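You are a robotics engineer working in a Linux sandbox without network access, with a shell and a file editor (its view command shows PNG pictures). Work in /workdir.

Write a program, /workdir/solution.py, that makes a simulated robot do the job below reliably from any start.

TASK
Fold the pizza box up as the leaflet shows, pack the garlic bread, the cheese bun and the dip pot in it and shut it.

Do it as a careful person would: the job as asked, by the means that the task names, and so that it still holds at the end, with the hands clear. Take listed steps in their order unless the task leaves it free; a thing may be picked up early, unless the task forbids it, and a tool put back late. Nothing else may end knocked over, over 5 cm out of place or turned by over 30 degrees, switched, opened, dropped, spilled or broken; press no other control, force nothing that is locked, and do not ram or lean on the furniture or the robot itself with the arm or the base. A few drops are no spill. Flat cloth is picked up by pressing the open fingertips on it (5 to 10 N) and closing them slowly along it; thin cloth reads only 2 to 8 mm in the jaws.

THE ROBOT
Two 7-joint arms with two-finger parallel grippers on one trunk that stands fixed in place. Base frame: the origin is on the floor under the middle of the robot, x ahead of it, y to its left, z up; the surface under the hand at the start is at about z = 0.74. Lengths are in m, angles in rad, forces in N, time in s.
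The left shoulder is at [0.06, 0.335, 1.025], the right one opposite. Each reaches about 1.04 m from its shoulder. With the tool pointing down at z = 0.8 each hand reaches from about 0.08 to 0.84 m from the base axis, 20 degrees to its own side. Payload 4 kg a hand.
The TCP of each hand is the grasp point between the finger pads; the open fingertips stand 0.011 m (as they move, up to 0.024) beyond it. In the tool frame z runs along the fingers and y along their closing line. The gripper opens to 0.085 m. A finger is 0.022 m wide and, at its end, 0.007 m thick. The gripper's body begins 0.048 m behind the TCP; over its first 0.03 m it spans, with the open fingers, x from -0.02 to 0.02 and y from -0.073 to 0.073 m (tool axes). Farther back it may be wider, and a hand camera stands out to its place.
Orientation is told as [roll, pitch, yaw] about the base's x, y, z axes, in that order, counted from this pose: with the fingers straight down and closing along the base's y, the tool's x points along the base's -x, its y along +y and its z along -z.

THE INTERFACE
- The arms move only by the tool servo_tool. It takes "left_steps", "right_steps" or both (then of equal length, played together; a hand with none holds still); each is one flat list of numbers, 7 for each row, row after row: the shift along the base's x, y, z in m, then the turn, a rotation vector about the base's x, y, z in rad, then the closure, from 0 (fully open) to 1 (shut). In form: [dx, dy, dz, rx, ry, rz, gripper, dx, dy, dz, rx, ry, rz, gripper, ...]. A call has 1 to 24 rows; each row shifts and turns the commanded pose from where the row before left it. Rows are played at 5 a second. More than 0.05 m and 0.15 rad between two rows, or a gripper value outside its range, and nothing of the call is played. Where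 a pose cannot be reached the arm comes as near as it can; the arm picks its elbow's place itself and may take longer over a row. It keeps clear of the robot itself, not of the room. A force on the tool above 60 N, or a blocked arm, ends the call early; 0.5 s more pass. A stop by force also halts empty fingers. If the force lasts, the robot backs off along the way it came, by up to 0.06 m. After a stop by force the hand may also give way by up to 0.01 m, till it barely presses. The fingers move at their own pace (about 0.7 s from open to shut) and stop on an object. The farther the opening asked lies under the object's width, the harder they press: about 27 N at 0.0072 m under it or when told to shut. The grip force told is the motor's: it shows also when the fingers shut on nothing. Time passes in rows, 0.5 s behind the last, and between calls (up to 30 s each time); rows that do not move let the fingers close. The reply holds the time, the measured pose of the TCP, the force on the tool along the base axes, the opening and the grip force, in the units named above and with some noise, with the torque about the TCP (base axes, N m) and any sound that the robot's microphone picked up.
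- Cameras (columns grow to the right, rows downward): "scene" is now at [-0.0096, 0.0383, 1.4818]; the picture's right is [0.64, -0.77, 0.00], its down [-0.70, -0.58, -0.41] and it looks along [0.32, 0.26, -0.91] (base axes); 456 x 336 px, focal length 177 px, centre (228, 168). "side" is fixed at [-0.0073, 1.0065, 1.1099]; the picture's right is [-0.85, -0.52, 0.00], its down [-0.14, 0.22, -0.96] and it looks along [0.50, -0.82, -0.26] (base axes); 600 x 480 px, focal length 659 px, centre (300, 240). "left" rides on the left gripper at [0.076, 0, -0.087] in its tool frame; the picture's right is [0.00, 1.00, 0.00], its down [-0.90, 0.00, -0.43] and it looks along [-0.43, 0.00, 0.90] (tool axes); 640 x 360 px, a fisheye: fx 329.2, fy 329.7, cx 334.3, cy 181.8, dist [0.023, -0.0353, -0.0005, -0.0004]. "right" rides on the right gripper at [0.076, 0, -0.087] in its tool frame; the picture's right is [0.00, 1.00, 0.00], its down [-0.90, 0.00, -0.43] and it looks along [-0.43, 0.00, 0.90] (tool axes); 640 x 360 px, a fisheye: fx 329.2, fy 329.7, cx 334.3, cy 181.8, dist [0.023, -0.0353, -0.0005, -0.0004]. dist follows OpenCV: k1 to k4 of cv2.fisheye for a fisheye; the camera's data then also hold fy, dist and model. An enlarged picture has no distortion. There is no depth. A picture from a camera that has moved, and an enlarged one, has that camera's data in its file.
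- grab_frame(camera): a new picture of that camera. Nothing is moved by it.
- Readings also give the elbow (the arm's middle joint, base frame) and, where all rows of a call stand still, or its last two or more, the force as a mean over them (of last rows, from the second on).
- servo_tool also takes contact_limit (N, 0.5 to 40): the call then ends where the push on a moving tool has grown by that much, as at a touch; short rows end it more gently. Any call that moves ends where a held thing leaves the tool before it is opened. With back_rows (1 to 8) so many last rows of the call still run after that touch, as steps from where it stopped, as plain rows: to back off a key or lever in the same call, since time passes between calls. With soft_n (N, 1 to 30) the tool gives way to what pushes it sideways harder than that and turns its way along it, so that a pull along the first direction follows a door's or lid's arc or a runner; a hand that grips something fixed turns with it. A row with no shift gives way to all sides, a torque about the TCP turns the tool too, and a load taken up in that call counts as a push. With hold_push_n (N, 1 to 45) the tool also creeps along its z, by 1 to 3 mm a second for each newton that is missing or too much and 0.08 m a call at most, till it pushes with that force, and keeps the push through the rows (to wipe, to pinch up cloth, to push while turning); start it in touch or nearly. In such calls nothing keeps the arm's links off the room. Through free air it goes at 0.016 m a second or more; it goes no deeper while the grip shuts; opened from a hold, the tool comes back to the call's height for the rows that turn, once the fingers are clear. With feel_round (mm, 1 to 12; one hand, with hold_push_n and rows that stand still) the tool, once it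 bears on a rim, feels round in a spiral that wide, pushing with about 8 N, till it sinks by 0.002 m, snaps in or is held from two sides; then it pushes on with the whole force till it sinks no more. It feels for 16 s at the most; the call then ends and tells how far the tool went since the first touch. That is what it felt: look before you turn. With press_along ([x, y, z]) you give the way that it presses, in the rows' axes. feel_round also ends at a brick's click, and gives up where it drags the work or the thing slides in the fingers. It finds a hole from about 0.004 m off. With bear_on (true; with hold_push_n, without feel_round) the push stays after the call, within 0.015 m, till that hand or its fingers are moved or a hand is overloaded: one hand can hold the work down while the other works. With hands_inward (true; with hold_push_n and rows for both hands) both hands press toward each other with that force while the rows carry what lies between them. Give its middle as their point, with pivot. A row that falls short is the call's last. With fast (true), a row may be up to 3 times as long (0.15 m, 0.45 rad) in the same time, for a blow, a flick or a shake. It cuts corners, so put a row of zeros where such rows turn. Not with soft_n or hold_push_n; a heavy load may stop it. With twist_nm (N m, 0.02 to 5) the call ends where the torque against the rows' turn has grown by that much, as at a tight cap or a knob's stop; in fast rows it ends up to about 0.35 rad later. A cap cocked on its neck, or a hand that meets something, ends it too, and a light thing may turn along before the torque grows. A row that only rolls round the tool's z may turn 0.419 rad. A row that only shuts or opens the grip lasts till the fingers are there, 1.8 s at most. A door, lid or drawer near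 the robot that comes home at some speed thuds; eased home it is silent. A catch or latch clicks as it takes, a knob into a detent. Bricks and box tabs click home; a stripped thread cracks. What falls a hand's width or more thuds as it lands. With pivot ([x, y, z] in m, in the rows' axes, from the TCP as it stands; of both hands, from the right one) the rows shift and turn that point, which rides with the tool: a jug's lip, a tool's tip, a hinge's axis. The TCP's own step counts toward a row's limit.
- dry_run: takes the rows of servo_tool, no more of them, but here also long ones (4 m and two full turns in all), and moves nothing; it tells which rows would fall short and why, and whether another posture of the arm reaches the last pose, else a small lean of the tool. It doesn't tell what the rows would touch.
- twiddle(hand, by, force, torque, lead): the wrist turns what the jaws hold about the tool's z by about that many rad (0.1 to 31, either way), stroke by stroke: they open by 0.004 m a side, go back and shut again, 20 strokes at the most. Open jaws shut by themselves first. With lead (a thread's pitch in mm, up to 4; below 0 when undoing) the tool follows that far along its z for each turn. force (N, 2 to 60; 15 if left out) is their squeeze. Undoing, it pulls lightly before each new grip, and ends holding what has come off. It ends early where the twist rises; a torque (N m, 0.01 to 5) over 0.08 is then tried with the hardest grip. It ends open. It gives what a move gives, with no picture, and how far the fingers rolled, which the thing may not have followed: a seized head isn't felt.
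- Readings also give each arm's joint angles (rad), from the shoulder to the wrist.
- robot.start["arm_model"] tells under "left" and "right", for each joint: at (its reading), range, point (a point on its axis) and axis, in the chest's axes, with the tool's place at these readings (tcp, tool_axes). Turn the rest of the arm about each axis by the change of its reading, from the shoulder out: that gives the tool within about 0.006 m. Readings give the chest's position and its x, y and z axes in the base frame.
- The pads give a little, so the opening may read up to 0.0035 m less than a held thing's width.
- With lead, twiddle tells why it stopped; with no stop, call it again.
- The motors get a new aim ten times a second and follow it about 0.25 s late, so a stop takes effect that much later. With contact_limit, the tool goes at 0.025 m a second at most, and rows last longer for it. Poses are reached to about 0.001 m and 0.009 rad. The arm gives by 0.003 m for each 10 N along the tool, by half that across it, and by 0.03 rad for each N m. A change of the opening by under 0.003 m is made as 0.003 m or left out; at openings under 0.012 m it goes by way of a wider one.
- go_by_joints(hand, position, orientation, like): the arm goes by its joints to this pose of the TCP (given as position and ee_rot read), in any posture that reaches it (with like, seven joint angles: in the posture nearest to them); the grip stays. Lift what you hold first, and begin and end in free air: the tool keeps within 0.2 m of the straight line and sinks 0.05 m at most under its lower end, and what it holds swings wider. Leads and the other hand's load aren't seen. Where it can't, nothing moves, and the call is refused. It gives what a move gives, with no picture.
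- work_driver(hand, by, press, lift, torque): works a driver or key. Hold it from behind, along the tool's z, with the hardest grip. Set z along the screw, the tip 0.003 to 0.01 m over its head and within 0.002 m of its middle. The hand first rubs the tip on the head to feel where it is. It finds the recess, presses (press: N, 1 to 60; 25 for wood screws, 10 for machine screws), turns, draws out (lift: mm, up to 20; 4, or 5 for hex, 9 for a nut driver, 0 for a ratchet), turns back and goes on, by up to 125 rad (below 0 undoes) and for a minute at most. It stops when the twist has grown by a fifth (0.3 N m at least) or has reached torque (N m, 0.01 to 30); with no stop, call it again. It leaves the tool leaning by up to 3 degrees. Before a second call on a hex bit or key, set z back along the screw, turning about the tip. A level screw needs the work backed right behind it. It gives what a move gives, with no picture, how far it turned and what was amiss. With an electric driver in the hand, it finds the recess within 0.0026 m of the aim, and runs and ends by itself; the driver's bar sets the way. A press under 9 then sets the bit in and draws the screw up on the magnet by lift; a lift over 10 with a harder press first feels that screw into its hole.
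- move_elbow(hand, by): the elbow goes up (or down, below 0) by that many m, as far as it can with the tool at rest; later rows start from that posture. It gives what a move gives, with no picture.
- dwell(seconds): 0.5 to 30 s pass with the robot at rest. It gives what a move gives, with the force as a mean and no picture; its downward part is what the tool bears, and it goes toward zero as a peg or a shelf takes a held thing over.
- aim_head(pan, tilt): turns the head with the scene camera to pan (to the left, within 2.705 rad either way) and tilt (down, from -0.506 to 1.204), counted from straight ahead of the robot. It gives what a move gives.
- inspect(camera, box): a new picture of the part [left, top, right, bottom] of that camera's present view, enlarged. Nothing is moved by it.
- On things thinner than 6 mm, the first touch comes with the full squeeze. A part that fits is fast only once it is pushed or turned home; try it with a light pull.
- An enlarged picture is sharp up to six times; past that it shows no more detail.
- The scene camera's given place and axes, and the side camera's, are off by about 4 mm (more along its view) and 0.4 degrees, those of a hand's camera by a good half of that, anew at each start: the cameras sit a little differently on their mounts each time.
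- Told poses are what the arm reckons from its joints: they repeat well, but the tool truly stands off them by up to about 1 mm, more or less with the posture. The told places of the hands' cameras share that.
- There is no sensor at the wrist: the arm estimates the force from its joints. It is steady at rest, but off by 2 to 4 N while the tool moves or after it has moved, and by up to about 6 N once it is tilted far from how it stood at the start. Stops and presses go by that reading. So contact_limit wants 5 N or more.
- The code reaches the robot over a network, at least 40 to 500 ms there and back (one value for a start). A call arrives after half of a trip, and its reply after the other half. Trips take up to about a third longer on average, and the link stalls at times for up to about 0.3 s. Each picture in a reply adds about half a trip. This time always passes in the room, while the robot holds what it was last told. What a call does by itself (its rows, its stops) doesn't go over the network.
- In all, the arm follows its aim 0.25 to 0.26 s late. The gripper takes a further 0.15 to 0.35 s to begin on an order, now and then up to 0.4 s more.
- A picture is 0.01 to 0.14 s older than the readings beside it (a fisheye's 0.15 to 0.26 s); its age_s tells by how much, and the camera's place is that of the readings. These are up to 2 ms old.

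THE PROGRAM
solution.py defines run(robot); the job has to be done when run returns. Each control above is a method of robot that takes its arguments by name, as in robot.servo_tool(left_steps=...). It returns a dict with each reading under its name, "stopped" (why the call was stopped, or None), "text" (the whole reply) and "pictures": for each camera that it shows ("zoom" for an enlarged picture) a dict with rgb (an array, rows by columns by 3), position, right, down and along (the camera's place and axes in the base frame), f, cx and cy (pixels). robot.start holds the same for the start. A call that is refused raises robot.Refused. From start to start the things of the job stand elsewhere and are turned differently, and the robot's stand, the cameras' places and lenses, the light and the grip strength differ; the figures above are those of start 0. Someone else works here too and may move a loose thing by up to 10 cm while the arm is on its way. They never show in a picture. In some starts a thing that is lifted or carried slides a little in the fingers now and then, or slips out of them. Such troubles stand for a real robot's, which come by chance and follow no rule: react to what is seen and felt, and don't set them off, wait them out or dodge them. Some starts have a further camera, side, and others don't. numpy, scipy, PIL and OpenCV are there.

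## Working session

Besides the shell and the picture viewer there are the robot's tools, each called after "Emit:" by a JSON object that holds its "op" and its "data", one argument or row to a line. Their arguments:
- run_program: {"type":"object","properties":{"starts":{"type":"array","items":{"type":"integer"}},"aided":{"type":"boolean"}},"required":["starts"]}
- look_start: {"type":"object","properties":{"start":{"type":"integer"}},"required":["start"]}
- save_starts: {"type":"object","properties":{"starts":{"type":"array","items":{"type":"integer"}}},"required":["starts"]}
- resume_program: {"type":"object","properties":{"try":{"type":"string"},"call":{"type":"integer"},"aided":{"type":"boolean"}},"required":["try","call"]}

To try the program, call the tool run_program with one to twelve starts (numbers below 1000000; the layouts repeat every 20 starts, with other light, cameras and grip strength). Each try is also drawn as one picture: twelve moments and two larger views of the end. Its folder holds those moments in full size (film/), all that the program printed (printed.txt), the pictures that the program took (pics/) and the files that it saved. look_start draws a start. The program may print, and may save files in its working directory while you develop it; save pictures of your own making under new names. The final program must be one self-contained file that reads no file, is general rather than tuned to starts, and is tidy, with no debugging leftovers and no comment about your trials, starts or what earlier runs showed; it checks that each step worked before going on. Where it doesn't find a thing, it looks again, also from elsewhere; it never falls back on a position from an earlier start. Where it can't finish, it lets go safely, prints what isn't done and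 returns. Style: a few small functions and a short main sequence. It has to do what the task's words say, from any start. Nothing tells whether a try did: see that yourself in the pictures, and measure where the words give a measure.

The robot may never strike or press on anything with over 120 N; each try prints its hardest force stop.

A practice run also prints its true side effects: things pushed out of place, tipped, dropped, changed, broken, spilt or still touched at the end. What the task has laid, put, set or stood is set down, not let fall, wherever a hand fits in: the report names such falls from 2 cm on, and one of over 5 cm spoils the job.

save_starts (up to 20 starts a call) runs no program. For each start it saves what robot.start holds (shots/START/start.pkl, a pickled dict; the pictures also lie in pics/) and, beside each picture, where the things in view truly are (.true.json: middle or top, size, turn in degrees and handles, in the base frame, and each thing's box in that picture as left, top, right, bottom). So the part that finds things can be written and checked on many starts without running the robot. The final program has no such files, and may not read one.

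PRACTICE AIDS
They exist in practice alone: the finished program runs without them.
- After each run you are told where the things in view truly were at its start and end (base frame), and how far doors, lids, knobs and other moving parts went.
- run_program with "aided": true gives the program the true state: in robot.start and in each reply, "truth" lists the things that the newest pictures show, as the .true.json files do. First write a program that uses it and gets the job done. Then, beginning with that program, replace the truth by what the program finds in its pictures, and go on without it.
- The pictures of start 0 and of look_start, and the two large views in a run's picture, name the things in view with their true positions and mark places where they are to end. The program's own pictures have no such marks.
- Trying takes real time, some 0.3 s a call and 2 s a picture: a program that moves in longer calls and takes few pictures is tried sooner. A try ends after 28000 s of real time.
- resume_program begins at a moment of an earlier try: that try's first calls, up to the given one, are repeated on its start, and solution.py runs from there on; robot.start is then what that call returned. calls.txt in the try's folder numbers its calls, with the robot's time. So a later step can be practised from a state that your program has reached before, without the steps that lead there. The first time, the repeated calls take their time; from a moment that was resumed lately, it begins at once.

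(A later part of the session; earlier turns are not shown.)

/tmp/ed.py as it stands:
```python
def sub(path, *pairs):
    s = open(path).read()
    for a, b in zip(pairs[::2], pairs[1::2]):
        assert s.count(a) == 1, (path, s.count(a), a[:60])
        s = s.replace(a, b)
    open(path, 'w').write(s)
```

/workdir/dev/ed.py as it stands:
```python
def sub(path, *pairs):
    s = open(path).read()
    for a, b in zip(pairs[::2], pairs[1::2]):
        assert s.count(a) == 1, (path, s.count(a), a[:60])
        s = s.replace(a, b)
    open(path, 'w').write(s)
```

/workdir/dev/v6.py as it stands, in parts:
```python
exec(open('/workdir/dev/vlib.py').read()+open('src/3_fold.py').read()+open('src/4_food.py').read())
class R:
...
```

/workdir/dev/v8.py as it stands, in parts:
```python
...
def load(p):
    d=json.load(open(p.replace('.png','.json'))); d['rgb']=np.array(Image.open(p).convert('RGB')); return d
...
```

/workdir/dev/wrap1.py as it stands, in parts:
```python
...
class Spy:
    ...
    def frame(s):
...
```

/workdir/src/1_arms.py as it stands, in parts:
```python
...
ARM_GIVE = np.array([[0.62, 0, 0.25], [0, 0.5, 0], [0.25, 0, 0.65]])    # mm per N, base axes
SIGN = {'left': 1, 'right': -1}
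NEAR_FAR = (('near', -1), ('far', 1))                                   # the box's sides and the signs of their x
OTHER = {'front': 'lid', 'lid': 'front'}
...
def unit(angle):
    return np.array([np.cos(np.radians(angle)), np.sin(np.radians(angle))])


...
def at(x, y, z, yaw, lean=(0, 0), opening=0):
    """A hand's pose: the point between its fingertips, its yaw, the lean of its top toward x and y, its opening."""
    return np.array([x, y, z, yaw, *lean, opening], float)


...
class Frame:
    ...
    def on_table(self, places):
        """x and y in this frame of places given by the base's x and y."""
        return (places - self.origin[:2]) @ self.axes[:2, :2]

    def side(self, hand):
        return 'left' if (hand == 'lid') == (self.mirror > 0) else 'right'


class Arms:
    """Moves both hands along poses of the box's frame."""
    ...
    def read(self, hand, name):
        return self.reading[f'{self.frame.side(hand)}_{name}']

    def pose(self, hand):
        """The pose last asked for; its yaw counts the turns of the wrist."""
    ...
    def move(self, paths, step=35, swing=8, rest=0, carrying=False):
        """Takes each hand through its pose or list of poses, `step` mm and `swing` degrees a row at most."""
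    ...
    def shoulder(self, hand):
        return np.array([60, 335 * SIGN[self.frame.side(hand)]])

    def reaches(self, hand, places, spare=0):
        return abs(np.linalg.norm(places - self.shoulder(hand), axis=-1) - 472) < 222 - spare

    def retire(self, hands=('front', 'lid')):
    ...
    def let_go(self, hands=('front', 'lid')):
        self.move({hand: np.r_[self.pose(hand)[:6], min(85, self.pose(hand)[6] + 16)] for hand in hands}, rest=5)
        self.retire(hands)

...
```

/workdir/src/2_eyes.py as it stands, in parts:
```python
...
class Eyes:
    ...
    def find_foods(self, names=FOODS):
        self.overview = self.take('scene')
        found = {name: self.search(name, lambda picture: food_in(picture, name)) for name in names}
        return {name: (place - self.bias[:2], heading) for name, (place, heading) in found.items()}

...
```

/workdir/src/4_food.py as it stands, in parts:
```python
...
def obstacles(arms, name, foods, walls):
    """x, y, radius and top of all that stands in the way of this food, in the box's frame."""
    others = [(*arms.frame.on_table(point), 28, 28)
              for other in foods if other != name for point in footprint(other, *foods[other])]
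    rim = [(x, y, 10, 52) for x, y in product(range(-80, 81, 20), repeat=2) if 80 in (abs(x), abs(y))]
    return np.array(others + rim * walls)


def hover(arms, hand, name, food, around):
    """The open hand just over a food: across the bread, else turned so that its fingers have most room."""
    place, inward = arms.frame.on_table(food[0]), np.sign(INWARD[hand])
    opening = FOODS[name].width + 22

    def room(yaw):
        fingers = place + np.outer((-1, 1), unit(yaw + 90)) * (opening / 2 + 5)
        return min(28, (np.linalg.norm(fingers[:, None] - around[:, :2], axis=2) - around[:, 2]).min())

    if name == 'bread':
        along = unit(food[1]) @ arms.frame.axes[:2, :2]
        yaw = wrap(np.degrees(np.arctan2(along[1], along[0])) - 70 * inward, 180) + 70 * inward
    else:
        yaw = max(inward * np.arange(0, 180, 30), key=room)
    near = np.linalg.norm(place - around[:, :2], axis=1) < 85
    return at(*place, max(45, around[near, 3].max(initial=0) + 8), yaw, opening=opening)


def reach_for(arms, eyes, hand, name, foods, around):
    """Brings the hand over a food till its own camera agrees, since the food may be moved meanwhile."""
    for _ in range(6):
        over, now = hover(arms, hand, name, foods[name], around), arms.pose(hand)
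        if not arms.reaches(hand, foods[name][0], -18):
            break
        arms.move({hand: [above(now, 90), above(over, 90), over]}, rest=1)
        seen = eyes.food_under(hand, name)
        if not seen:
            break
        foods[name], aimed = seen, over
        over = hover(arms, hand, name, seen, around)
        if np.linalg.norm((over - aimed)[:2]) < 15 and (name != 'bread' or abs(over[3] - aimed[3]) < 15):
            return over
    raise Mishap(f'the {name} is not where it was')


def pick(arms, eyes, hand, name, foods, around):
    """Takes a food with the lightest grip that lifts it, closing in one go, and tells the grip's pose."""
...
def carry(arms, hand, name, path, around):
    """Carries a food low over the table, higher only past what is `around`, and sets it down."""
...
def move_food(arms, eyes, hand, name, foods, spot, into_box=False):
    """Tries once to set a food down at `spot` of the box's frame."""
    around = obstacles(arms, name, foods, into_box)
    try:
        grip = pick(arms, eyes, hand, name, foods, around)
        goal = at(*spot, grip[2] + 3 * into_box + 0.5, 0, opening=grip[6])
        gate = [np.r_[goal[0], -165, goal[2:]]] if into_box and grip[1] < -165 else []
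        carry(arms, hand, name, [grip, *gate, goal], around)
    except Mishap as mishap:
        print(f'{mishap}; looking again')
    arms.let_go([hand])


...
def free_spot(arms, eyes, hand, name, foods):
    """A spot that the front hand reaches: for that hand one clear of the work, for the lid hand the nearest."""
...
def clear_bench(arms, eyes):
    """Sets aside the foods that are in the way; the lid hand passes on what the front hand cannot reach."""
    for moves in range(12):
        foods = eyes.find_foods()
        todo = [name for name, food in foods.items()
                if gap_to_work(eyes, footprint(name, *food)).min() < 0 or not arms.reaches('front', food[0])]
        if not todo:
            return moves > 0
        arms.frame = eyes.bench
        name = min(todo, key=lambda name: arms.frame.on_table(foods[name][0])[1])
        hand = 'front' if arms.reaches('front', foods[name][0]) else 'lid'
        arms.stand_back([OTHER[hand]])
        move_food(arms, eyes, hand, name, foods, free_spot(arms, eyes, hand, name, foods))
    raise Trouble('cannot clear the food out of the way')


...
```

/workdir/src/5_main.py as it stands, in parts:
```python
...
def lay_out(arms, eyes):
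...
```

View /workdir/dev/m408.png

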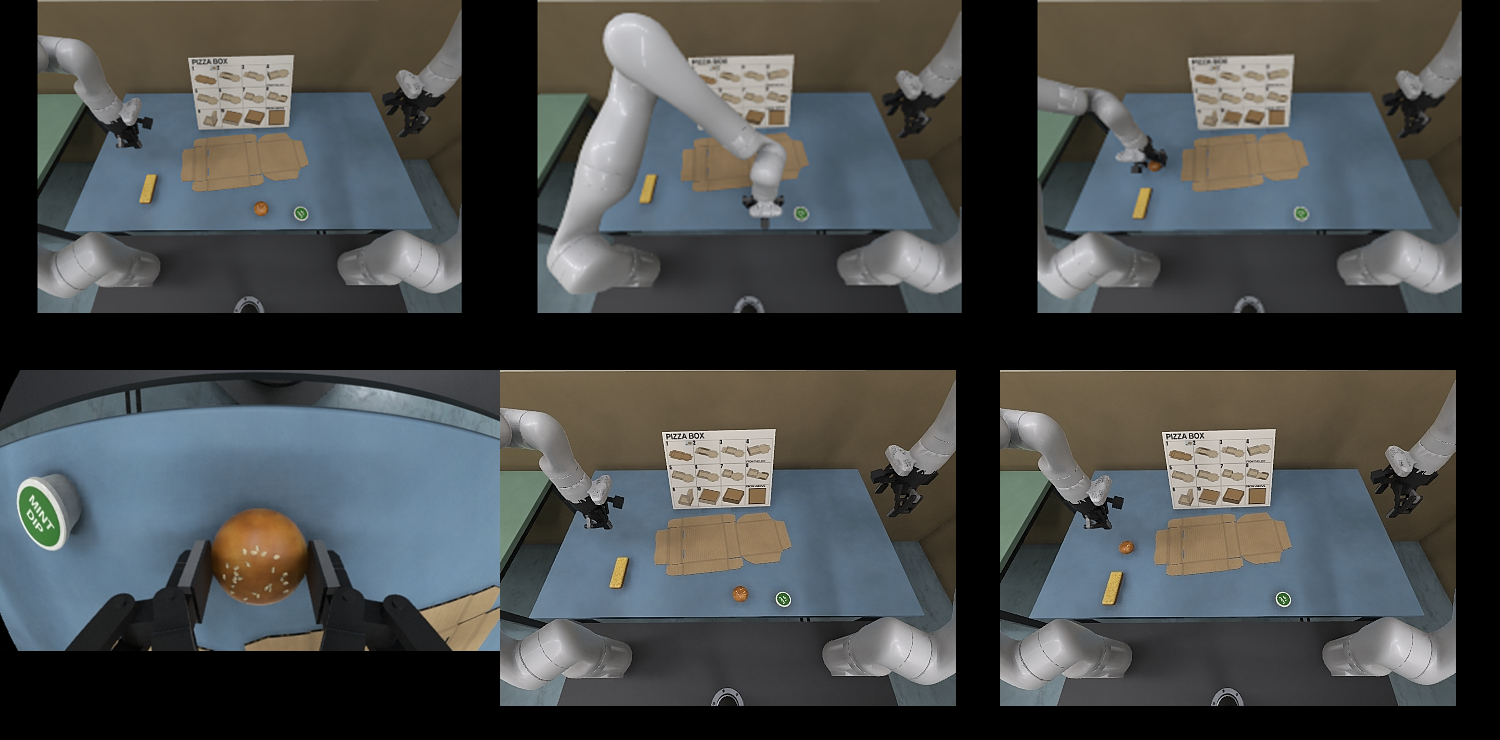

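```bash
cd /workdir && cat dev/mk.sh dev/final.sh; ls dev | head -80; cat dev/x1.py | head -30; cat dev/wrap1.py | head -70; cat src/6_run.py; grep -n "def lay_out" -B2 -A28 src/5_main.py; grep -n "def attempt" -A14 src/*.py; grep -n "def footprint" -A8 src/*.py; grep -n "^FOODS" -B12 -A6 src/2_eyes.py; sed -n 205,240p src/1_arms.py
```

```text
#!/bin/bash
# [EXP=file] mk.sh WRAP [LAST] [TRY CALL]
cd /workdir; (cat src/[1-5]_*.py dev/$1 ${EXP:+dev/$EXP}; echo "LAST=${2:-99}"; if [ -n "$3" ]; then echo "RESUME=('$3',$4)"; else echo "RESUME=()"; fi) > solution.py; python3 -m py_compile solution.py
#!/bin/bash
cd /workdir; cat src/[1-6]_*.py > solution.py; python3 -m py_compile solution.py; wc -l solution.py
col.py
e1.py
e10.py
e11.py
e12.py
e13.py
e14.py
e15.py
e16.py
e17.py
e18.py
e19.py
e2.py
e20.py
e3.py
e4.py
e5.py
e6.py
e7.py
e8.py
e9.py
ed.py
final.sh
final_v1.py
final_v2.py
geo.py
geom_avg.py
lib0.py
lib1.py
lib2.py
m105.png
m105b.png
m108.png
m408.png
mk.sh
mock.py
ov.py
rec.py
scenes.png
sheet.py
src_old
steps.py
summ.py
t.png
t2.png
v0.py
v1.py
v10.py
v11.py
v12.py
v2.py
v3.py
v4.py
v5.py
v6.py
v7.py
v8.py
v9.py
vlib.py
wrap0.py
wrap1.py
x1.py

def experiment(arms, eyes):
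    def inner_pad(y, z, lean, opening=45):
        return pad_at(0, y, z, (0, 1), 0, (0, -lean), opening)
    def folding(angle):
        cos, sin = unit(angle)
        y, z, lean = -80.5 + 30 * sin + 1.5 * cos, 50 - 30 * cos + 1.5 * sin, 0.42 * angle
        return inner_pad(y, z, lean, (y + 89) / unit(lean)[0]) + arms.push(0, 0, -8 * sin)
    def pinch(lean, opening, z=15, out=0):
        return pad_at(0, -89 + 0.5 * min(0, lean), z, (0, -1), 0, (0, -lean), opening) + arms.push(0, -out, 0)
    with held_down(arms, 'front', inner_pad(-170, 60, 25), (0, 62), 22) as pin:
        over = ((-140, 66, 25), (-115, 78, 25), (-92, 84, 28), (-75, 84, 30), (-62, 76, 35), (-54, 65, 38))
        arms.move({'front': [inner_pad(*o) for o in over]}, step=8)
        for angle in (95, 85, 75, 60, 45, 30):
            arms.move({'front': folding(angle)}, step=5, swing=3, rest=2)
        for rock in ROCKS:
            arms.move({'front': pinch(*rock), 'lid': pin + arms.push(0, rock[3], 0)}, step=5, swing=3, rest=2)
            A = arms.robot.angles(arms.frame.mirror); F = arms.frame.axes.T @ arms.read('front', 'contact_force')
            print(rock, f"w{1000*arms.read('front', 'opening'):.1f} g{arms.read('front', 'grasp_force'):.0f} F{F[1]:.0f},{F[2]:.0f}", *[f'{A[k]:.0f}' for k in ('fw', 'wt', 'iw')], end='; ')
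            if arms.read('front', 'opening') < 0.0102:
                break
        arms.move({'front': pinch(0, 2), 'lid': pin}, swing=3)
        arms.move({'front': [at(0, -83.3, 20, 0, opening=w) for w in (12, 12, 18, 18, 24)]}, rest=3)
    press_front(arms, 0)
ROCKS = [(14, 20, 15, 0), (18, 14, 15, 0), (0, 10, 20, 0), (18, 2, 15, 0)] + [(-10, 2, 20, 0), (15, 2, 17, 0), (0, 2, 20, 0)] * 6


# ================= dev: truth-driven eyes that save pictures
import pickle, glob, json, traceback
np.set_printoptions(precision=1, suppress=True, linewidth=200)
class Spy:
    def __init__(s, robot): s._r = robot; s.start = robot.start; s.Refused = robot.Refused; s.n = 0; s.quiet = False; s.trace = None; s.every = 1; s.T = {}; s.seen = set(); s.note(robot.start)
    def note(s, r):
        s.seen_before = s.seen; s.T.update({t['name'].replace('pizza box ', ''): t for t in r.get('truth', [])}); s.seen = {t['name'].replace('pizza box ', '') for t in r.get('truth', [])}
        return r
    def __getattr__(s, name):
        def call(**kw):
            if name == 'servo_tool' and s.trace and len(list(kw.values())[0]) > 7*s.every:
                for i in range(0, len(list(kw.values())[0]), 7*s.every):
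                    r = call(**{k: v[i:i+7*s.every] for k, v in kw.items()})
                    if r['stopped']: r['text'] = re.sub(r'in row (\d+)', lambda m: f'in row {int(m[1])+i//7}', r['text']); break
                return r
            s.n += 1; r = s.note(getattr(s._r, name)(**kw))
            if name == 'servo_tool' and s.trace: s.trace(r)
            if 'left_position' in r and 'left_joint angles' in r:
                with open('log.txt', 'a') as f: print(s.n, name[:5], f"{r['clock']:.1f}", *[f"| {1000*np.array(r[h+'_position'])} F{np.array(r[h+'_contact_force'])} w{1000*r[h+'_opening']:.1f}/{85*(1-kw[h+'_steps'][-1]) if h+'_steps' in kw else -1:.1f} g{r[h+'_grasp_force']} q{np.array(r[h+'_joint angles'])}" for h in ('left', 'right')], r['stopped'] or '', file=f)
            if name == 'servo_tool':
                odd = [l for l in r['text'].split('\n') if not l.startswith(('clock', 'left_', 'right_', 'chest', 'head pan', 'left joints allow', 'right joints allow', 'stops so far'))]
                if odd and not s.quiet: print(f'!{s.n}', ' | '.join(odd)[:150].replace('; the commanded pose is now the measured one', '').replace('the held thing left the tool', 'HTL'), end='; ')
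            return r
        return call
    def frame(s):
        T = s.T
        L = {'left side': (-81.4, 0), 'right side': (81.4, 0), 'front wall': (0, -86.6), 'back wall': (0, 86.6)}
        if all(abs(T.get(n, {'now': 0})['now']) < 1 for n in ('back wall', 'lid')): L.update({'lid': (0, 134.6), 'lid flap': (0, 297.8), 'left lid wing': (-77, 216.5), 'right lid wing': (77, 216.5)})
        L = {n: v for n, v in L.items() if n in s.seen and T[n]['pivot'][2] < 0.7445}
        if len(L) < 2:
            b = T['pizza box']; return Frame(b['centre'][0]*1000, b['centre'][1]*1000, b['yaw'])
        a = np.array([complex(*v) for v in L.values()]); b = np.array([complex(*T[n]['pivot'][:2]) for n in L])*1000
        q = np.sum((b-b.mean())*np.conj(a-a.mean())); q /= abs(q); c = b.mean()-q*a.mean()
        return Frame(c.real, c.imag, np.degrees(np.angle(q)))
    def angles(s, m):
        out = {}
        for n, t in s.T.items():
            if 'now' in t:
                k = n.replace('left', 'near' if m > 0 else 'far').replace('right', 'far' if m > 0 else 'near')
                out[''.join(w[0] for w in k.split())] = t['now']
        return out
NAMES = {'bread': 'garlic bread', 'bun': 'cheese bun', 'dip': 'dip pot'}
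def short(k): return ''.join(w[0] for w in k.split()) if ' ' in k else k
def true_angles(T, m):
    out = {}
    for n, t in T.items():
        if 'now' in t:
            k = n.replace('left', 'near' if m > 0 else 'far').replace('right', 'far' if m > 0 else 'near').replace('lid wing', 'wing')
            out[{'front wall': 'front', 'wall top': 'top', 'inner wall': 'inner', 'back wall': 'back', 'lid flap': 'flap'}.get(k, k)] = t['now']
    return out
class LogEyes(Eyes):
    def keep(s, tag, pics, **more):
        r = s.robot; pickle.dump(dict(tag=tag, pics=[p.data for p in pics], T=dict(r.T), place=r.frame().place if r.T else None, box=dict(s.box), bias=s.bias, **more), open(f'look_{r.n:03d}_{tag}.pkl', 'wb'))
    def take(s, camera):
        p = super().take(camera)
        if camera != 'scene' or s.robot.n < 120: s.keep(camera, [p])
        return p
    def close_up(s, *a):
        p = super().close_up(*a); s.tiles = getattr(s, 'tiles', [])[-1:]+[p]; return p
    def head_fit(s):
        s.fit = super().head_fit(); s.looks = getattr(s, 'looks', 0)+1; return s.fit
    def survey(s): super().survey(); print('bench', s.bench.place, end='; ')
    def calibrate(s): super().calibrate(); print('bias', s.bias, 'depth', s.box['depth'], s.err(), end='')
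    def err(s):
        if not s.robot.T: return ''
        s.robot.seen = set(s.robot.T) if 0 else s.seen2; f = s.robot.frame(); s.e = np.r_[f.from_base(s.arms.frame.origin)[:2], wrap(s.arms.frame.place[2]-f.place[2])]; return f'err{s.e}'
    @property
    def seen2(s): return s.robot.seen | s.robot.seen_before
def run(robot):
    arms = Arms(robot)
    eyes = Eyes(arms)
    for done, step in enumerate(STEPS):
        try:
            step(arms, eyes)
        except (Trouble, robot.Refused) as trouble:
            print(f'Stopped: {trouble}. Not done:', ', '.join(left.__name__.replace('_', ' ') for left in STEPS[done:]))
            with suppress(Trouble, robot.Refused):
                arms.let_go()
            return
    print('The box is folded, packed and shut.')
32-
33-
34:def lay_out(arms, eyes):
35-    arms.take_posture()
36-    arms.stand_back()
37-    eyes.survey()
38-    arms.frame = eyes.bench
39-    arms.retire(['front'])
40-    eyes.locate()
41-    make_room(arms, eyes, (12, 12, 12, 16, 20, 25, 30, 30))
42-    eyes.calibrate()
43-
44-
45-def raise_sides(arms, eyes):
46-    for side in SIDES:
47-        bend(arms, eyes, side.name, 40, lift_flap, side)
48-        bend(arms, eyes, side.name, 81, overbend, side, 45, 15, to=153)
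49-
50-
51-def turn_in_front_ears(arms, eyes):
52-    for name, side in reversed(NEAR_FAR):
53-        bend(arms, eyes, f'{name} front ear', 80, swing_ear, 'front', side, to=155)
54-    for side in SIDES:
55-        bend(arms, eyes, side.name, 81, overbend, side, 60, 6, to=94)
56-
57-
58-def raise_front_wall(arms, eyes):
59-    bend(arms, eyes, 'front', 28, raise_front, to=52)
60-
61-
62-def lock_front_wall(arms, eyes):
src/1_arms.py:220:def attempt(arms, motion, *details):
src/1_arms.py-221-    """Makes a motion; if it is cut short, the hands let go and the caller's next look tells what is left to do."""
src/1_arms.py-222-    try:
src/1_arms.py-223-        motion(arms, *details)
src/1_arms.py-224-    except Mishap as mishap:
src/1_arms.py-225-        print(f'{mishap}; looking again')
src/1_arms.py-226-        arms.let_go()
src/1_arms.py-227-
src/1_arms.py-228-
src/2_eyes.py:70:def footprint(name, place, heading):
src/2_eyes.py-71-    """Points along a food's middle; it reaches 30 mm from them at most."""
src/2_eyes.py-72-    return np.array([place + far * unit(heading) for far in ((-38, 0, 38) if name == 'bread' else (0,))])
src/2_eyes.py-73-
src/2_eyes.py-74-
src/2_eyes.py-75-# ---------------------------------------------------------------- seeing
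src/2_eyes.py-76-
src/2_eyes.py-77-def colour_mask(layers, name):
src/2_eyes.py-78-    nearest = np.linalg.norm(layers[..., None, :2] - np.float32(list(TINTS.values())), axis=3).argmin(2)
2-
3-@dataclass
4-class Food:
5-    length: float
6-    width: float
7-    height: float
8-    seen_at: float          # the height of the outline that its colour shows
9-    grip_height: float      # of the fingertips over its foot
10-    grip: float             # the opening that holds it without a dent
11-    packed: tuple
12-
13-
14:FOODS = {'bread': Food(118, 42, 22, 21, 8, 39, (0, 48)),
15-         'bun': Food(54, 54, 26, 13, 8, 49, (-36, -25)),
16-         'dip': Food(50, 50, 27, 27, 11, 45.5, (36, -25))}
17-
18-# log(red / green) and log(green / blue), less those of the table
19-TINTS = {'table': (0, 0), 'grey': (0.14, 0.14), 'card': (0.36, 0.43),
20-         'bread': (0.33, 0.8), 'bun': (0.62, 0.72), 'dip': (-0.13, 0.48)}

    def stand_back(self, hands=('front', 'lid')):
        """Takes raised hands out to the table's ends."""
        spots = {hand: self.frame.from_base([450, 470 * SIGN[self.frame.side(hand)], TABLE + 240]) for hand in hands}
        self.move({hand: at(*spot, INWARD[hand], opening=85) for hand, spot in spots.items()})

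    def take_posture(self):
        """Brings both arms, by their joints, to the table's ends and into the posture to work from."""
        for side, sign in SIGN.items():
            with suppress(self.robot.Refused):
                self.note(self.robot.go_by_joints(hand=side, position=[0.45, 0.47 * sign, TABLE / 1000 + 0.25],
                                                  orientation=[0, 0, sign * np.pi / 2], like=POSTURE))
                self.aim[side] = self.measured(side)


def attempt(arms, motion, *details):
    """Makes a motion; if it is cut short, the hands let go and the caller's next look tells what is left to do."""
    try:
        motion(arms, *details)
    except Mishap as mishap:
        print(f'{mishap}; looking again')
        arms.let_go()
```

```bash
cd /workdir && sed -n 70,140p dev/wrap1.py; sed -n 1,32p src/5_main.py; grep -n "def food_under" -A22 src/2_eyes.py; grep -n "def find_foods" -A22 src/2_eyes.py; grep -n "def survey" -A22 src/2_eyes.py; python3 - <<'E'
import pickle,glob
s=pickle.load(open(sorted(glob.glob('shots/*/start.pkl'))[0],'rb'))
import numpy as np
m=s['arm_model']['left']
print(type(m), m.keys() if isinstance(m,dict) else len(m))
print(m)
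E
```

```text
    def seen2(s): return s.robot.seen | s.robot.seen_before
    def food_under(s, hand, name):
        f = super().food_under(hand, name); t = s.robot.T.get(NAMES[name])
        if not f or t and np.linalg.norm(f[0]-1000*np.array(t['centre'][:2])) > 4.5: print('  under', name, f and f[0]-1000*np.array(t['centre'][:2]))
        return f
    def food_held(s, hand, name):
        m = super().food_held(hand, name); b = getattr(s, 'before', None); s.before = m if b is None else None
        if b is not None: print(f'#{s.robot.n} {hand[0]} {name} {(b ^ m).sum()/max(1, b.sum()):.2f} g{s.arms.read(hand, "grasp_force")}', end='; ')
        return m
    def locate(s, *moved):
        old, was = s.arms.frame, dict(s.box); s.looks = 0
        try: return super().locate(*moved)
        finally:
            r = s.robot; f = s.true_frame(); A = true_angles(r.T, f.mirror); s.keep('locate', s.tiles, was=was, moved=moved); mis = s.fit.misfit(s.box)
            show = [k for k in PANELS if k in moved[:1] or abs(s.box[k]-was[k]) > 9 or (k in A and abs(A[k]-s.box[k]) > 9)]
            d = np.r_[old.from_base(f.origin)[:2], wrap(f.place[2]-old.place[2])].round().astype(int); e = s.err(); e = e if e and np.abs(s.e).max() > 1.4 else ''
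            out = [f'd{d}']*bool(np.abs(d).max() > 3)+[e]*bool(e)+[f'mis{mis}']*bool(mis > 300)+[f'looks{s.looks}']*(s.looks > 1)
            out += [f'{short(k)}={s.box[k]:.0f}'+(f'/{A[k]:.0f}' if k in A and abs(A[k]-s.box[k]) > 3 else '') for k in show if k in moved[:1] or 'front ear' not in k or not s.box['inner']]
            if out: print(f'#{r.n}', *out, end='; ')
def run(robot):
    r = Spy(robot); arms = Arms(r); eyes = LogEyes(arms); first = 0
    if RESUME:
        first, r.n, r.T, A, E = pickle.load(open(glob.glob(f'/workdir/runs/{RESUME[0]}*/state_{RESUME[1]}.pkl')[0], 'rb'))
        arms.__dict__.update(A); eyes.__dict__.update(E); arms.frame = Frame(*A['frame']); eyes.bench = Frame(*E['bench']); eyes.overview = Picture(E['overview'])
    try:
        if 'experiment' in globals(): return experiment(arms, eyes)
        for i in range(first, min(LAST, len(STEPS))):
            pickle.dump((i, r.n, r.T, {k: v.place if k == 'frame' else v for k, v in arms.__dict__.items() if k != 'robot'}, dict(locked=eyes.locked, table=eyes.table, box=eyes.box, bias=eyes.bias, bench=eyes.bench.place, overview=eyes.overview.data) if i else {}), open(f'state_{r.n}.pkl', 'wb'))
            print(f'\n== {STEPS[i].__name__} {r.n}', end=': '); STEPS[i](arms, eyes)
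    except Trouble as e: print('TROUBLE', r.n, e, {h: arms.pose(h) for h in OTHER}, [f'{f.name}:{f.lineno}' for f in traceback.extract_tb(e.__traceback__)])

def tracer(arms, hands, keys):
    def show(r):
        f = arms.frame; out = []
        for h in hands:
            sd = f.side(h); ax = Rotation.from_euler('xyz', r[sd+'_ee_rot']).as_matrix() @ TOOL_DOWN; w = 1000*r[sd+'_opening']
            tip = f.from_base(1000*np.array(r[sd+'_position'])+ax[:, 2]*finger_reach(w))
            out.append(f"{h[0]} {tip} l{np.degrees(-(f.axes.T@ax[:,2])[:2])} F{f.axes.T@r[sd+'_contact_force']} w{w:.1f}")
        A = arms.robot.angles(f.mirror); print('  t', arms.robot.n, *out, *[f'{k}={A.get(k,0):.1f}' for k in keys], f.from_base(arms.robot.frame().origin)[:2])
    arms.robot.trace = show
def snap(arms, name, camera='scene', P=None, half=90):
    from PIL import Image
    r = arms.robot; pic = r.grab_frame(camera=camera)['pictures'][camera]
    if P is not None:
        P = arms.frame.to_base(P)/1000-pic['position']; z = P @ pic['along']; u = pic['f']*(P @ pic['right'])/z+pic['cx']; v = pic['f']*(P @ pic['down'])/z+pic['cy']
        a = pic['f']*half/1000/z; b = a*0.75
        pic = r.inspect(camera=camera, box=[int(round(k)) for k in (u-a, v-b, u+a, v+b)])['pictures']['zoom']
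    Image.fromarray(pic['rgb']).save(name+'.png')
# ---------------------------------------------------------------- the job

SIDES = [Flap(f'{name} side', 'front', (s * 81.4, 0), (s, 0), 48, -90, (-s * 44, 0), -35) for name, s in NEAR_FAR]
WINGS = [Flap(f'{name} wing', 'lid', (s * 77, 230), (s, 0), 39, 90, (-s * 44, 230), 20) for name, s in NEAR_FAR]
LID_FLAP = Flap('flap', 'lid', (0, 297.8), (0, 1), 39, 0, (0, 170))


def make_room(arms, eyes, tolerances=(30,) * 5):
    """Sees that no food is in the way and that the box lies on the bench, where both hands reach all of it."""
    if clear_bench(arms, eyes):
        arms.retire()
        eyes.locate()
    for within in tolerances:
        off = arms.frame.place - eyes.bench.place
        if np.hypot(*off[:2]) < within and abs(wrap(off[2])) < within / 3:
            return
        slide_box(arms, eyes.bench, is_flat(eyes.box))
        eyes.box.update(zip(PLACE, eyes.bench.place + eyes.bias))
        eyes.locate()
    raise Trouble('cannot slide the box into reach')


def bend(arms, eyes, crease, least, motion, *details, to=None):
    """Repeats a motion till the crease stays bent by `least` degrees; a motion `to` an angle goes further each time."""
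    along = [name for name, panel in PANELS.items() if panel[0] == crease and name not in ('lid', *eyes.locked)]
    for more in (0, 3, 6, 8):
        make_room(arms, eyes)
        attempt(arms, motion, *details, *([to + more] if to else []))
        if eyes.locate(crease, *along)[crease] >= least:
            return
    raise Trouble(f'the {crease} stays at {eyes.box[crease]:.0f} degrees')

279:    def food_under(self, hand, name):
280-        middle = self.arms.frame.to_base(self.arms.pose(hand)[:3])[:2]
281-        return food_in(self.take(self.arms.frame.side(hand)), name, middle, (160, 160), 1)
282-
283-    def food_held(self, hand, name):
284-        """Where the far end of the food between the fingers shows in the hand's own picture; its near end gleams."""
285-        picture = self.take(self.arms.frame.side(hand))
286-        mask = opened(~opened(~opened(colour_mask(picture.layers, name), 3), 19), 19)
287-        blobs = label(mask)[0]
288-        mask &= np.isin(blobs, blobs[:, round(picture.data['cx'])])
289-        return hull(mask & (mask.any(1).cumsum() <= 90)[:, None])
290-
291-    def true_frame(self):
292-        return Frame(*(frame_of(self.box).place - self.bias))
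293-
294-    def head_fit(self):
295-        pictures = [self.close_up(frame_of(self.box).to_base([10, y, 20])) for y in (-40, 200)]
296-        return BoxFit(pictures, self.box, (0, 70), (260, 320))
297-
298-    def locate(self, *moved):
299-        """Measures the box anew after these creases were bent, and makes it the arms' frame."""
300-        for look in range(3):
301-            if look:
274:    def find_foods(self, names=FOODS):
275-        self.overview = self.take('scene')
276-        found = {name: self.search(name, lambda picture: food_in(picture, name)) for name in names}
277-        return {name: (place - self.bias[:2], heading) for name, (place, heading) in found.items()}
278-
279-    def food_under(self, hand, name):
280-        middle = self.arms.frame.to_base(self.arms.pose(hand)[:3])[:2]
281-        return food_in(self.take(self.arms.frame.side(hand)), name, middle, (160, 160), 1)
282-
283-    def food_held(self, hand, name):
284-        """Where the far end of the food between the fingers shows in the hand's own picture; its near end gleams."""
285-        picture = self.take(self.arms.frame.side(hand))
286-        mask = opened(~opened(~opened(colour_mask(picture.layers, name), 3), 19), 19)
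287-        blobs = label(mask)[0]
288-        mask &= np.isin(blobs, blobs[:, round(picture.data['cx'])])
289-        return hull(mask & (mask.any(1).cumsum() <= 90)[:, None])
290-
291-    def true_frame(self):
292-        return Frame(*(frame_of(self.box).place - self.bias))
293-
294-    def head_fit(self):
295-        pictures = [self.close_up(frame_of(self.box).to_base([10, y, 20])) for y in (-40, 200)]
296-        return BoxFit(pictures, self.box, (0, 70), (260, 320))
259:    def survey(self):
260-        """Finds the blank, the table's usable points and the bench: the place between edge and leaflet to fold at."""
261-        self.robot.aim_head(pan=0, tilt=HEAD_TILT)
262-        self.overview = self.take('scene')
263-        self.box.update(self.search('box', lambda picture: box_in(picture, self.box)))
264-        view = TopView([self.overview])
265-        (ahead, across), layers = np.moveaxis(view.grid, 2, 0), cv2.GaussianBlur(view.layers, (0, 0), 1)
266-        bare = opened((np.linalg.norm(layers[..., :2], axis=2) < 0.05) & (layers[..., 2] > -0.45), 7)
267-        edge = np.percentile(ahead[bare], 0.5)
268-        white = opened(colour_mask(view.layers, 'grey') & (layers[..., 2] > 0.15), 3)
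269-        leaflet = ahead[white & (ahead > edge + 300) & (abs(across) < 380)].min(initial=1000)
270-        self.table = view.grid[(distance_transform_edt(hull(bare)) * view.size > 55) & (ahead < leaflet - 40)]
271-        mirror = frame_of(self.box).mirror
272-        self.bench = Frame(min(max(450, edge + 165), leaflet - 200), -80 * mirror, 90 - 90 * mirror)
273-
274-    def find_foods(self, names=FOODS):
275-        self.overview = self.take('scene')
276-        found = {name: self.search(name, lambda picture: food_in(picture, name)) for name in names}
277-        return {name: (place - self.bias[:2], heading) for name, (place, heading) in found.items()}
278-
279-    def food_under(self, hand, name):
280-        middle = self.arms.frame.to_base(self.arms.pose(hand)[:3])[:2]
281-        return food_in(self.take(self.arms.frame.side(hand)), name, middle, (160, 160), 1)
<class 'dict'> dict_keys(['at', 'range', 'point', 'axis', 'slides', 'tcp', 'tool_axes'])
{'at': [0.02234, 0.60825, 0.74473, 1.3727, -0.41312, 1.31633, -2.40803], 'range': [[-3.05433, 3.05433], [-2.19911, 2.19911], [-3.05433, 3.05433], [0.03491, 2.53073], [-3.05433, 3.05433], [-2.04204, 2.04204], [-3.05433, 3.05433]], 'point': [[0.06, 0.33, -0.1284], [0.0601, 0.3354, 0.0], [0.1805, 0.3391, 0.1726], [0.3041, 0.3316, 0.3428], [0.4573, 0.462, 0.2882], [0.5336, 0.5306, 0.2616], [0.534, 0.5304, 0.0942]], 'axis': [[0.0, 0.0, -1.0], [0.0223, 0.9998, 0.0], [0.5713, -0.0128, 0.8206], [-0.5396, 0.7475, 0.3873], [0.7187, 0.6486, -0.2505], [-0.6703, 0.7421, -0.0015], [0.0019, -0.0003, -1.0]], 'slides': [False, False, False, False, False, False, False], 'tcp': [0.5343, 0.5304, -0.0479], 'tool_axes': [[-1.0, -0.001, -0.0019], [-0.001, 1.0, -0.0003], [0.0019, -0.0003, -1.0]]}
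```

```bash
cd /workdir && cat > dev/e21.py <<'E'
exec(open('/workdir/dev/ed.py').read())
F='src/4_food.py'
sub(F, '''    def room(yaw):
        fingers = place + np.outer((-1, 1), unit(yaw + 90)) * (opening / 2 + 5)
        return min(28, (np.linalg.norm(fingers[:, None] - around[:, :2], axis=2) - around[:, 2]).min())
''', '''    def room(yaw):
        fingers = place + np.outer((-1, 1), unit(yaw + 90)) * (opening / 2 + 5)
        return min(28, (cdist(fingers, around[:, :2]) - around[:, 2]).min()) - abs(arms.tilt(hand, place, yaw)) / 2
''')
sub(F, '''    return at(*place, max(45, around[near, 3].max(initial=0) + 8), yaw, opening=opening)
''', '''    height = max(45, around[near, 3].max(initial=0) + 8)
    return at(*place, height, yaw, arms.tilt(hand, place, yaw) * unit(yaw), opening)
''')
sub(F, '''        if not arms.reaches(hand, foods[name][0], -18):
            break
''', '''        if arms.span(hand, foods[name][0]) > REACH[1] + 18:
            break
''')
sub(F, '''        gate = [np.r_[goal[0], -165, goal[2:]]] if into_box and grip[1] < -165 else []
        carry(arms, hand, name, [grip, *gate, goal], around)
''', '''        gate = [np.r_[goal[0], -165, goal[2:]]] if into_box and grip[1] < -165 else []
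        if grip[4:6].any():         # a leaning hand only brings the food out to where an upright one takes it
            gate, goal = [], np.r_[free_spot(arms, eyes, hand, name, foods), grip[2] + 0.5, grip[3:]]
        carry(arms, hand, name, [grip, *gate, goal], around)
''')
sub(F, '''        hand = 'front' if arms.reaches('front', foods[name][0]) else 'lid'
''', '''        hand = 'front' if arms.span('front', foods[name][0]) < REACH[1] else 'lid'
''')
A='src/1_arms.py'
sub(A, '''    def reaches(self, hand, places, spare=0):
        return abs(np.linalg.norm(places - self.shoulder(hand), axis=-1) - 472) < 222 - spare
''', '''    def span(self, hand, places):
        return np.linalg.norm(places - self.shoulder(hand), axis=-1)

    def reaches(self, hand, places, spare=0):
        return (REACH[0] + spare < self.span(hand, places)) & (self.span(hand, places) < REACH[1] - spare)

    def tilt(self, hand, place, yaw):
        """The least lean toward `yaw` that keeps the wrist far enough from the shoulder for a hand at this place."""
        tilts = np.array(sorted(range(-35, 36, 5), key=abs))
        wrists = place + np.outer(WRIST * np.sin(np.radians(tilts)), unit(yaw))
        spans = np.linalg.norm(wrists - self.frame.on_table(self.shoulder(hand)), axis=1)
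        return tilts[np.minimum(spans, REACH[0] + 10 * (tilts != 0)).argmax() if spans[0] < REACH[0] else 0]
''')
sub(A, '''SIGN = {''', '''REACH = (250, 694)                                                      # of an upright hand, from under its shoulder
WRIST = 330                                                             # from the fingertips
SIGN = {''')
E
python3 dev/e21.py && python3 - <<'E'
import json,glob,numpy as np
for s in range(200,220):
    fs=glob.glob(f'/workdir/shots/{s}/pics/*true.json')
    T={}
    for f in fs:
        j=json.load(open(f)); j=j if isinstance(j,list) else j.get('things',j)
        for t in j: T[t['name']]=t
    out=[]
    for n in ('garlic bread','cheese bun','dip pot'):
        if n in T:
            c=np.array(T[n].get('centre',T[n].get('top'))[:2])*1000
            out.append(f"{n[:6]} L{np.linalg.norm(c-(60,335)):.0f} R{np.linalg.norm(c-(60,-335)):.0f}")
    print(s, round(T['pizza box']['yaw']) if 'pizza box' in T else None, *out)
E
```

```text
200 -19 garlic L236 R653 cheese L266 R512 dip po L447 R386
201 -178 garlic L455 R667 cheese L457 R546 dip po L618 R430
202 168 garlic L463 R610 cheese L509 R484 dip po L619 R409
203 -161 garlic L364 R649 cheese L485 R330 dip po L574 R299
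204 28 garlic L347 R607 cheese L599 R467 dip po L679 R362
205 -180 garlic L438 R646 cheese L611 R456 dip po L753 R369
206 -172 garlic L346 R740 cheese L420 R427 dip po L580 R330
207 178 garlic L354 R547 cheese L509 R374 dip po L581 R324
208 -174 garlic L298 R464 cheese L426 R348 dip po L547 R226
209 -170 garlic L430 R598 cheese L518 R468 dip po L696 R388
210 -8 garlic L554 R476 cheese L651 R417 dip po L713 R381
211 168 garlic L449 R536 cheese L673 R356 dip po L523 R430
212 -4 garlic L295 R568 cheese L673 R330 dip po L420 R384
213 164 garlic L454 R624 cheese L494 R498 dip po L603 R381
214 160 garlic L342 R545 cheese L480 R335 dip po L682 R221
215 163 garlic L306 R644 cheese L389 R497 dip po L571 R328
216 165 garlic L341 R522 cheese L481 R287 dip po L591 R181
217 164 garlic L380 R671 cheese L391 R543 dip po L477 R391
218 -179 garlic L444 R532 cheese L717 R324 dip po L640 R336
219 177 garlic L263 R723 cheese L414 R452 dip po L566 R325
```

```bash
cd /workdir && python3 - <<'E'
exec(open('/workdir/dev/ed.py').read())
sub('src/1_arms.py', "        return tilts[np.minimum(spans, REACH[0] + 10 * (tilts != 0)).argmax() if spans[0] < REACH[0] else 0]\n", "        return tilts[np.minimum(spans, REACH[0]).argmax()]\n")
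E
cat > dev/x2.py <<'E'

def experiment(arms, eyes):
    try:
        lay_out(arms, eyes)
        sg = SIGN[arms.frame.side('front')]
        for name, target in (('bread', (250, 370)), ('bun', (235, 345)), ('dip', (232, 330))):
            foods = eyes.find_foods(); arms.frame = eyes.bench
            print('\n--', name, {k: v[0] for k, v in foods.items()}, end=' ')
            T = arms.frame.on_table(np.array(target) * (1, sg)); real = Arms.tilt
            arms.tilt = lambda hand, place, yaw: real(arms, hand, T, yaw)
            around = obstacles(arms, name, foods, False)
            grip = pick(arms, eyes, 'front', name, foods, around); del arms.tilt
            print('lean', grip[3:6], end=' ')
            goal = np.r_[T, grip[2:]]
            arms.move({'front': [grip + at(0, 0, 45, 0), goal + at(0, 0, 45, 0), goal + at(0, 0, 8, 0)]}, step=15, carrying=True); arms.move({'front': goal}, step=3)
            arms.let_go(['front'])
            f = eyes.find_foods(); print('at', f[name][0], arms.span('front', f[name][0]).round(), end=' ')
            clear_bench(arms, eyes); f = eyes.find_foods(); print('back', f[name][0], end=' ')
    except Trouble as e: print('TROUBLE', arms.robot.n, e, {h: arms.pose(h) for h in OTHER}, [f'{f.name}:{f.lineno}' for f in traceback.extract_tb(e.__traceback__)])
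E
EXP=x2.py dev/mk.sh wrap1.py; echo ok
```

```text
ok
```

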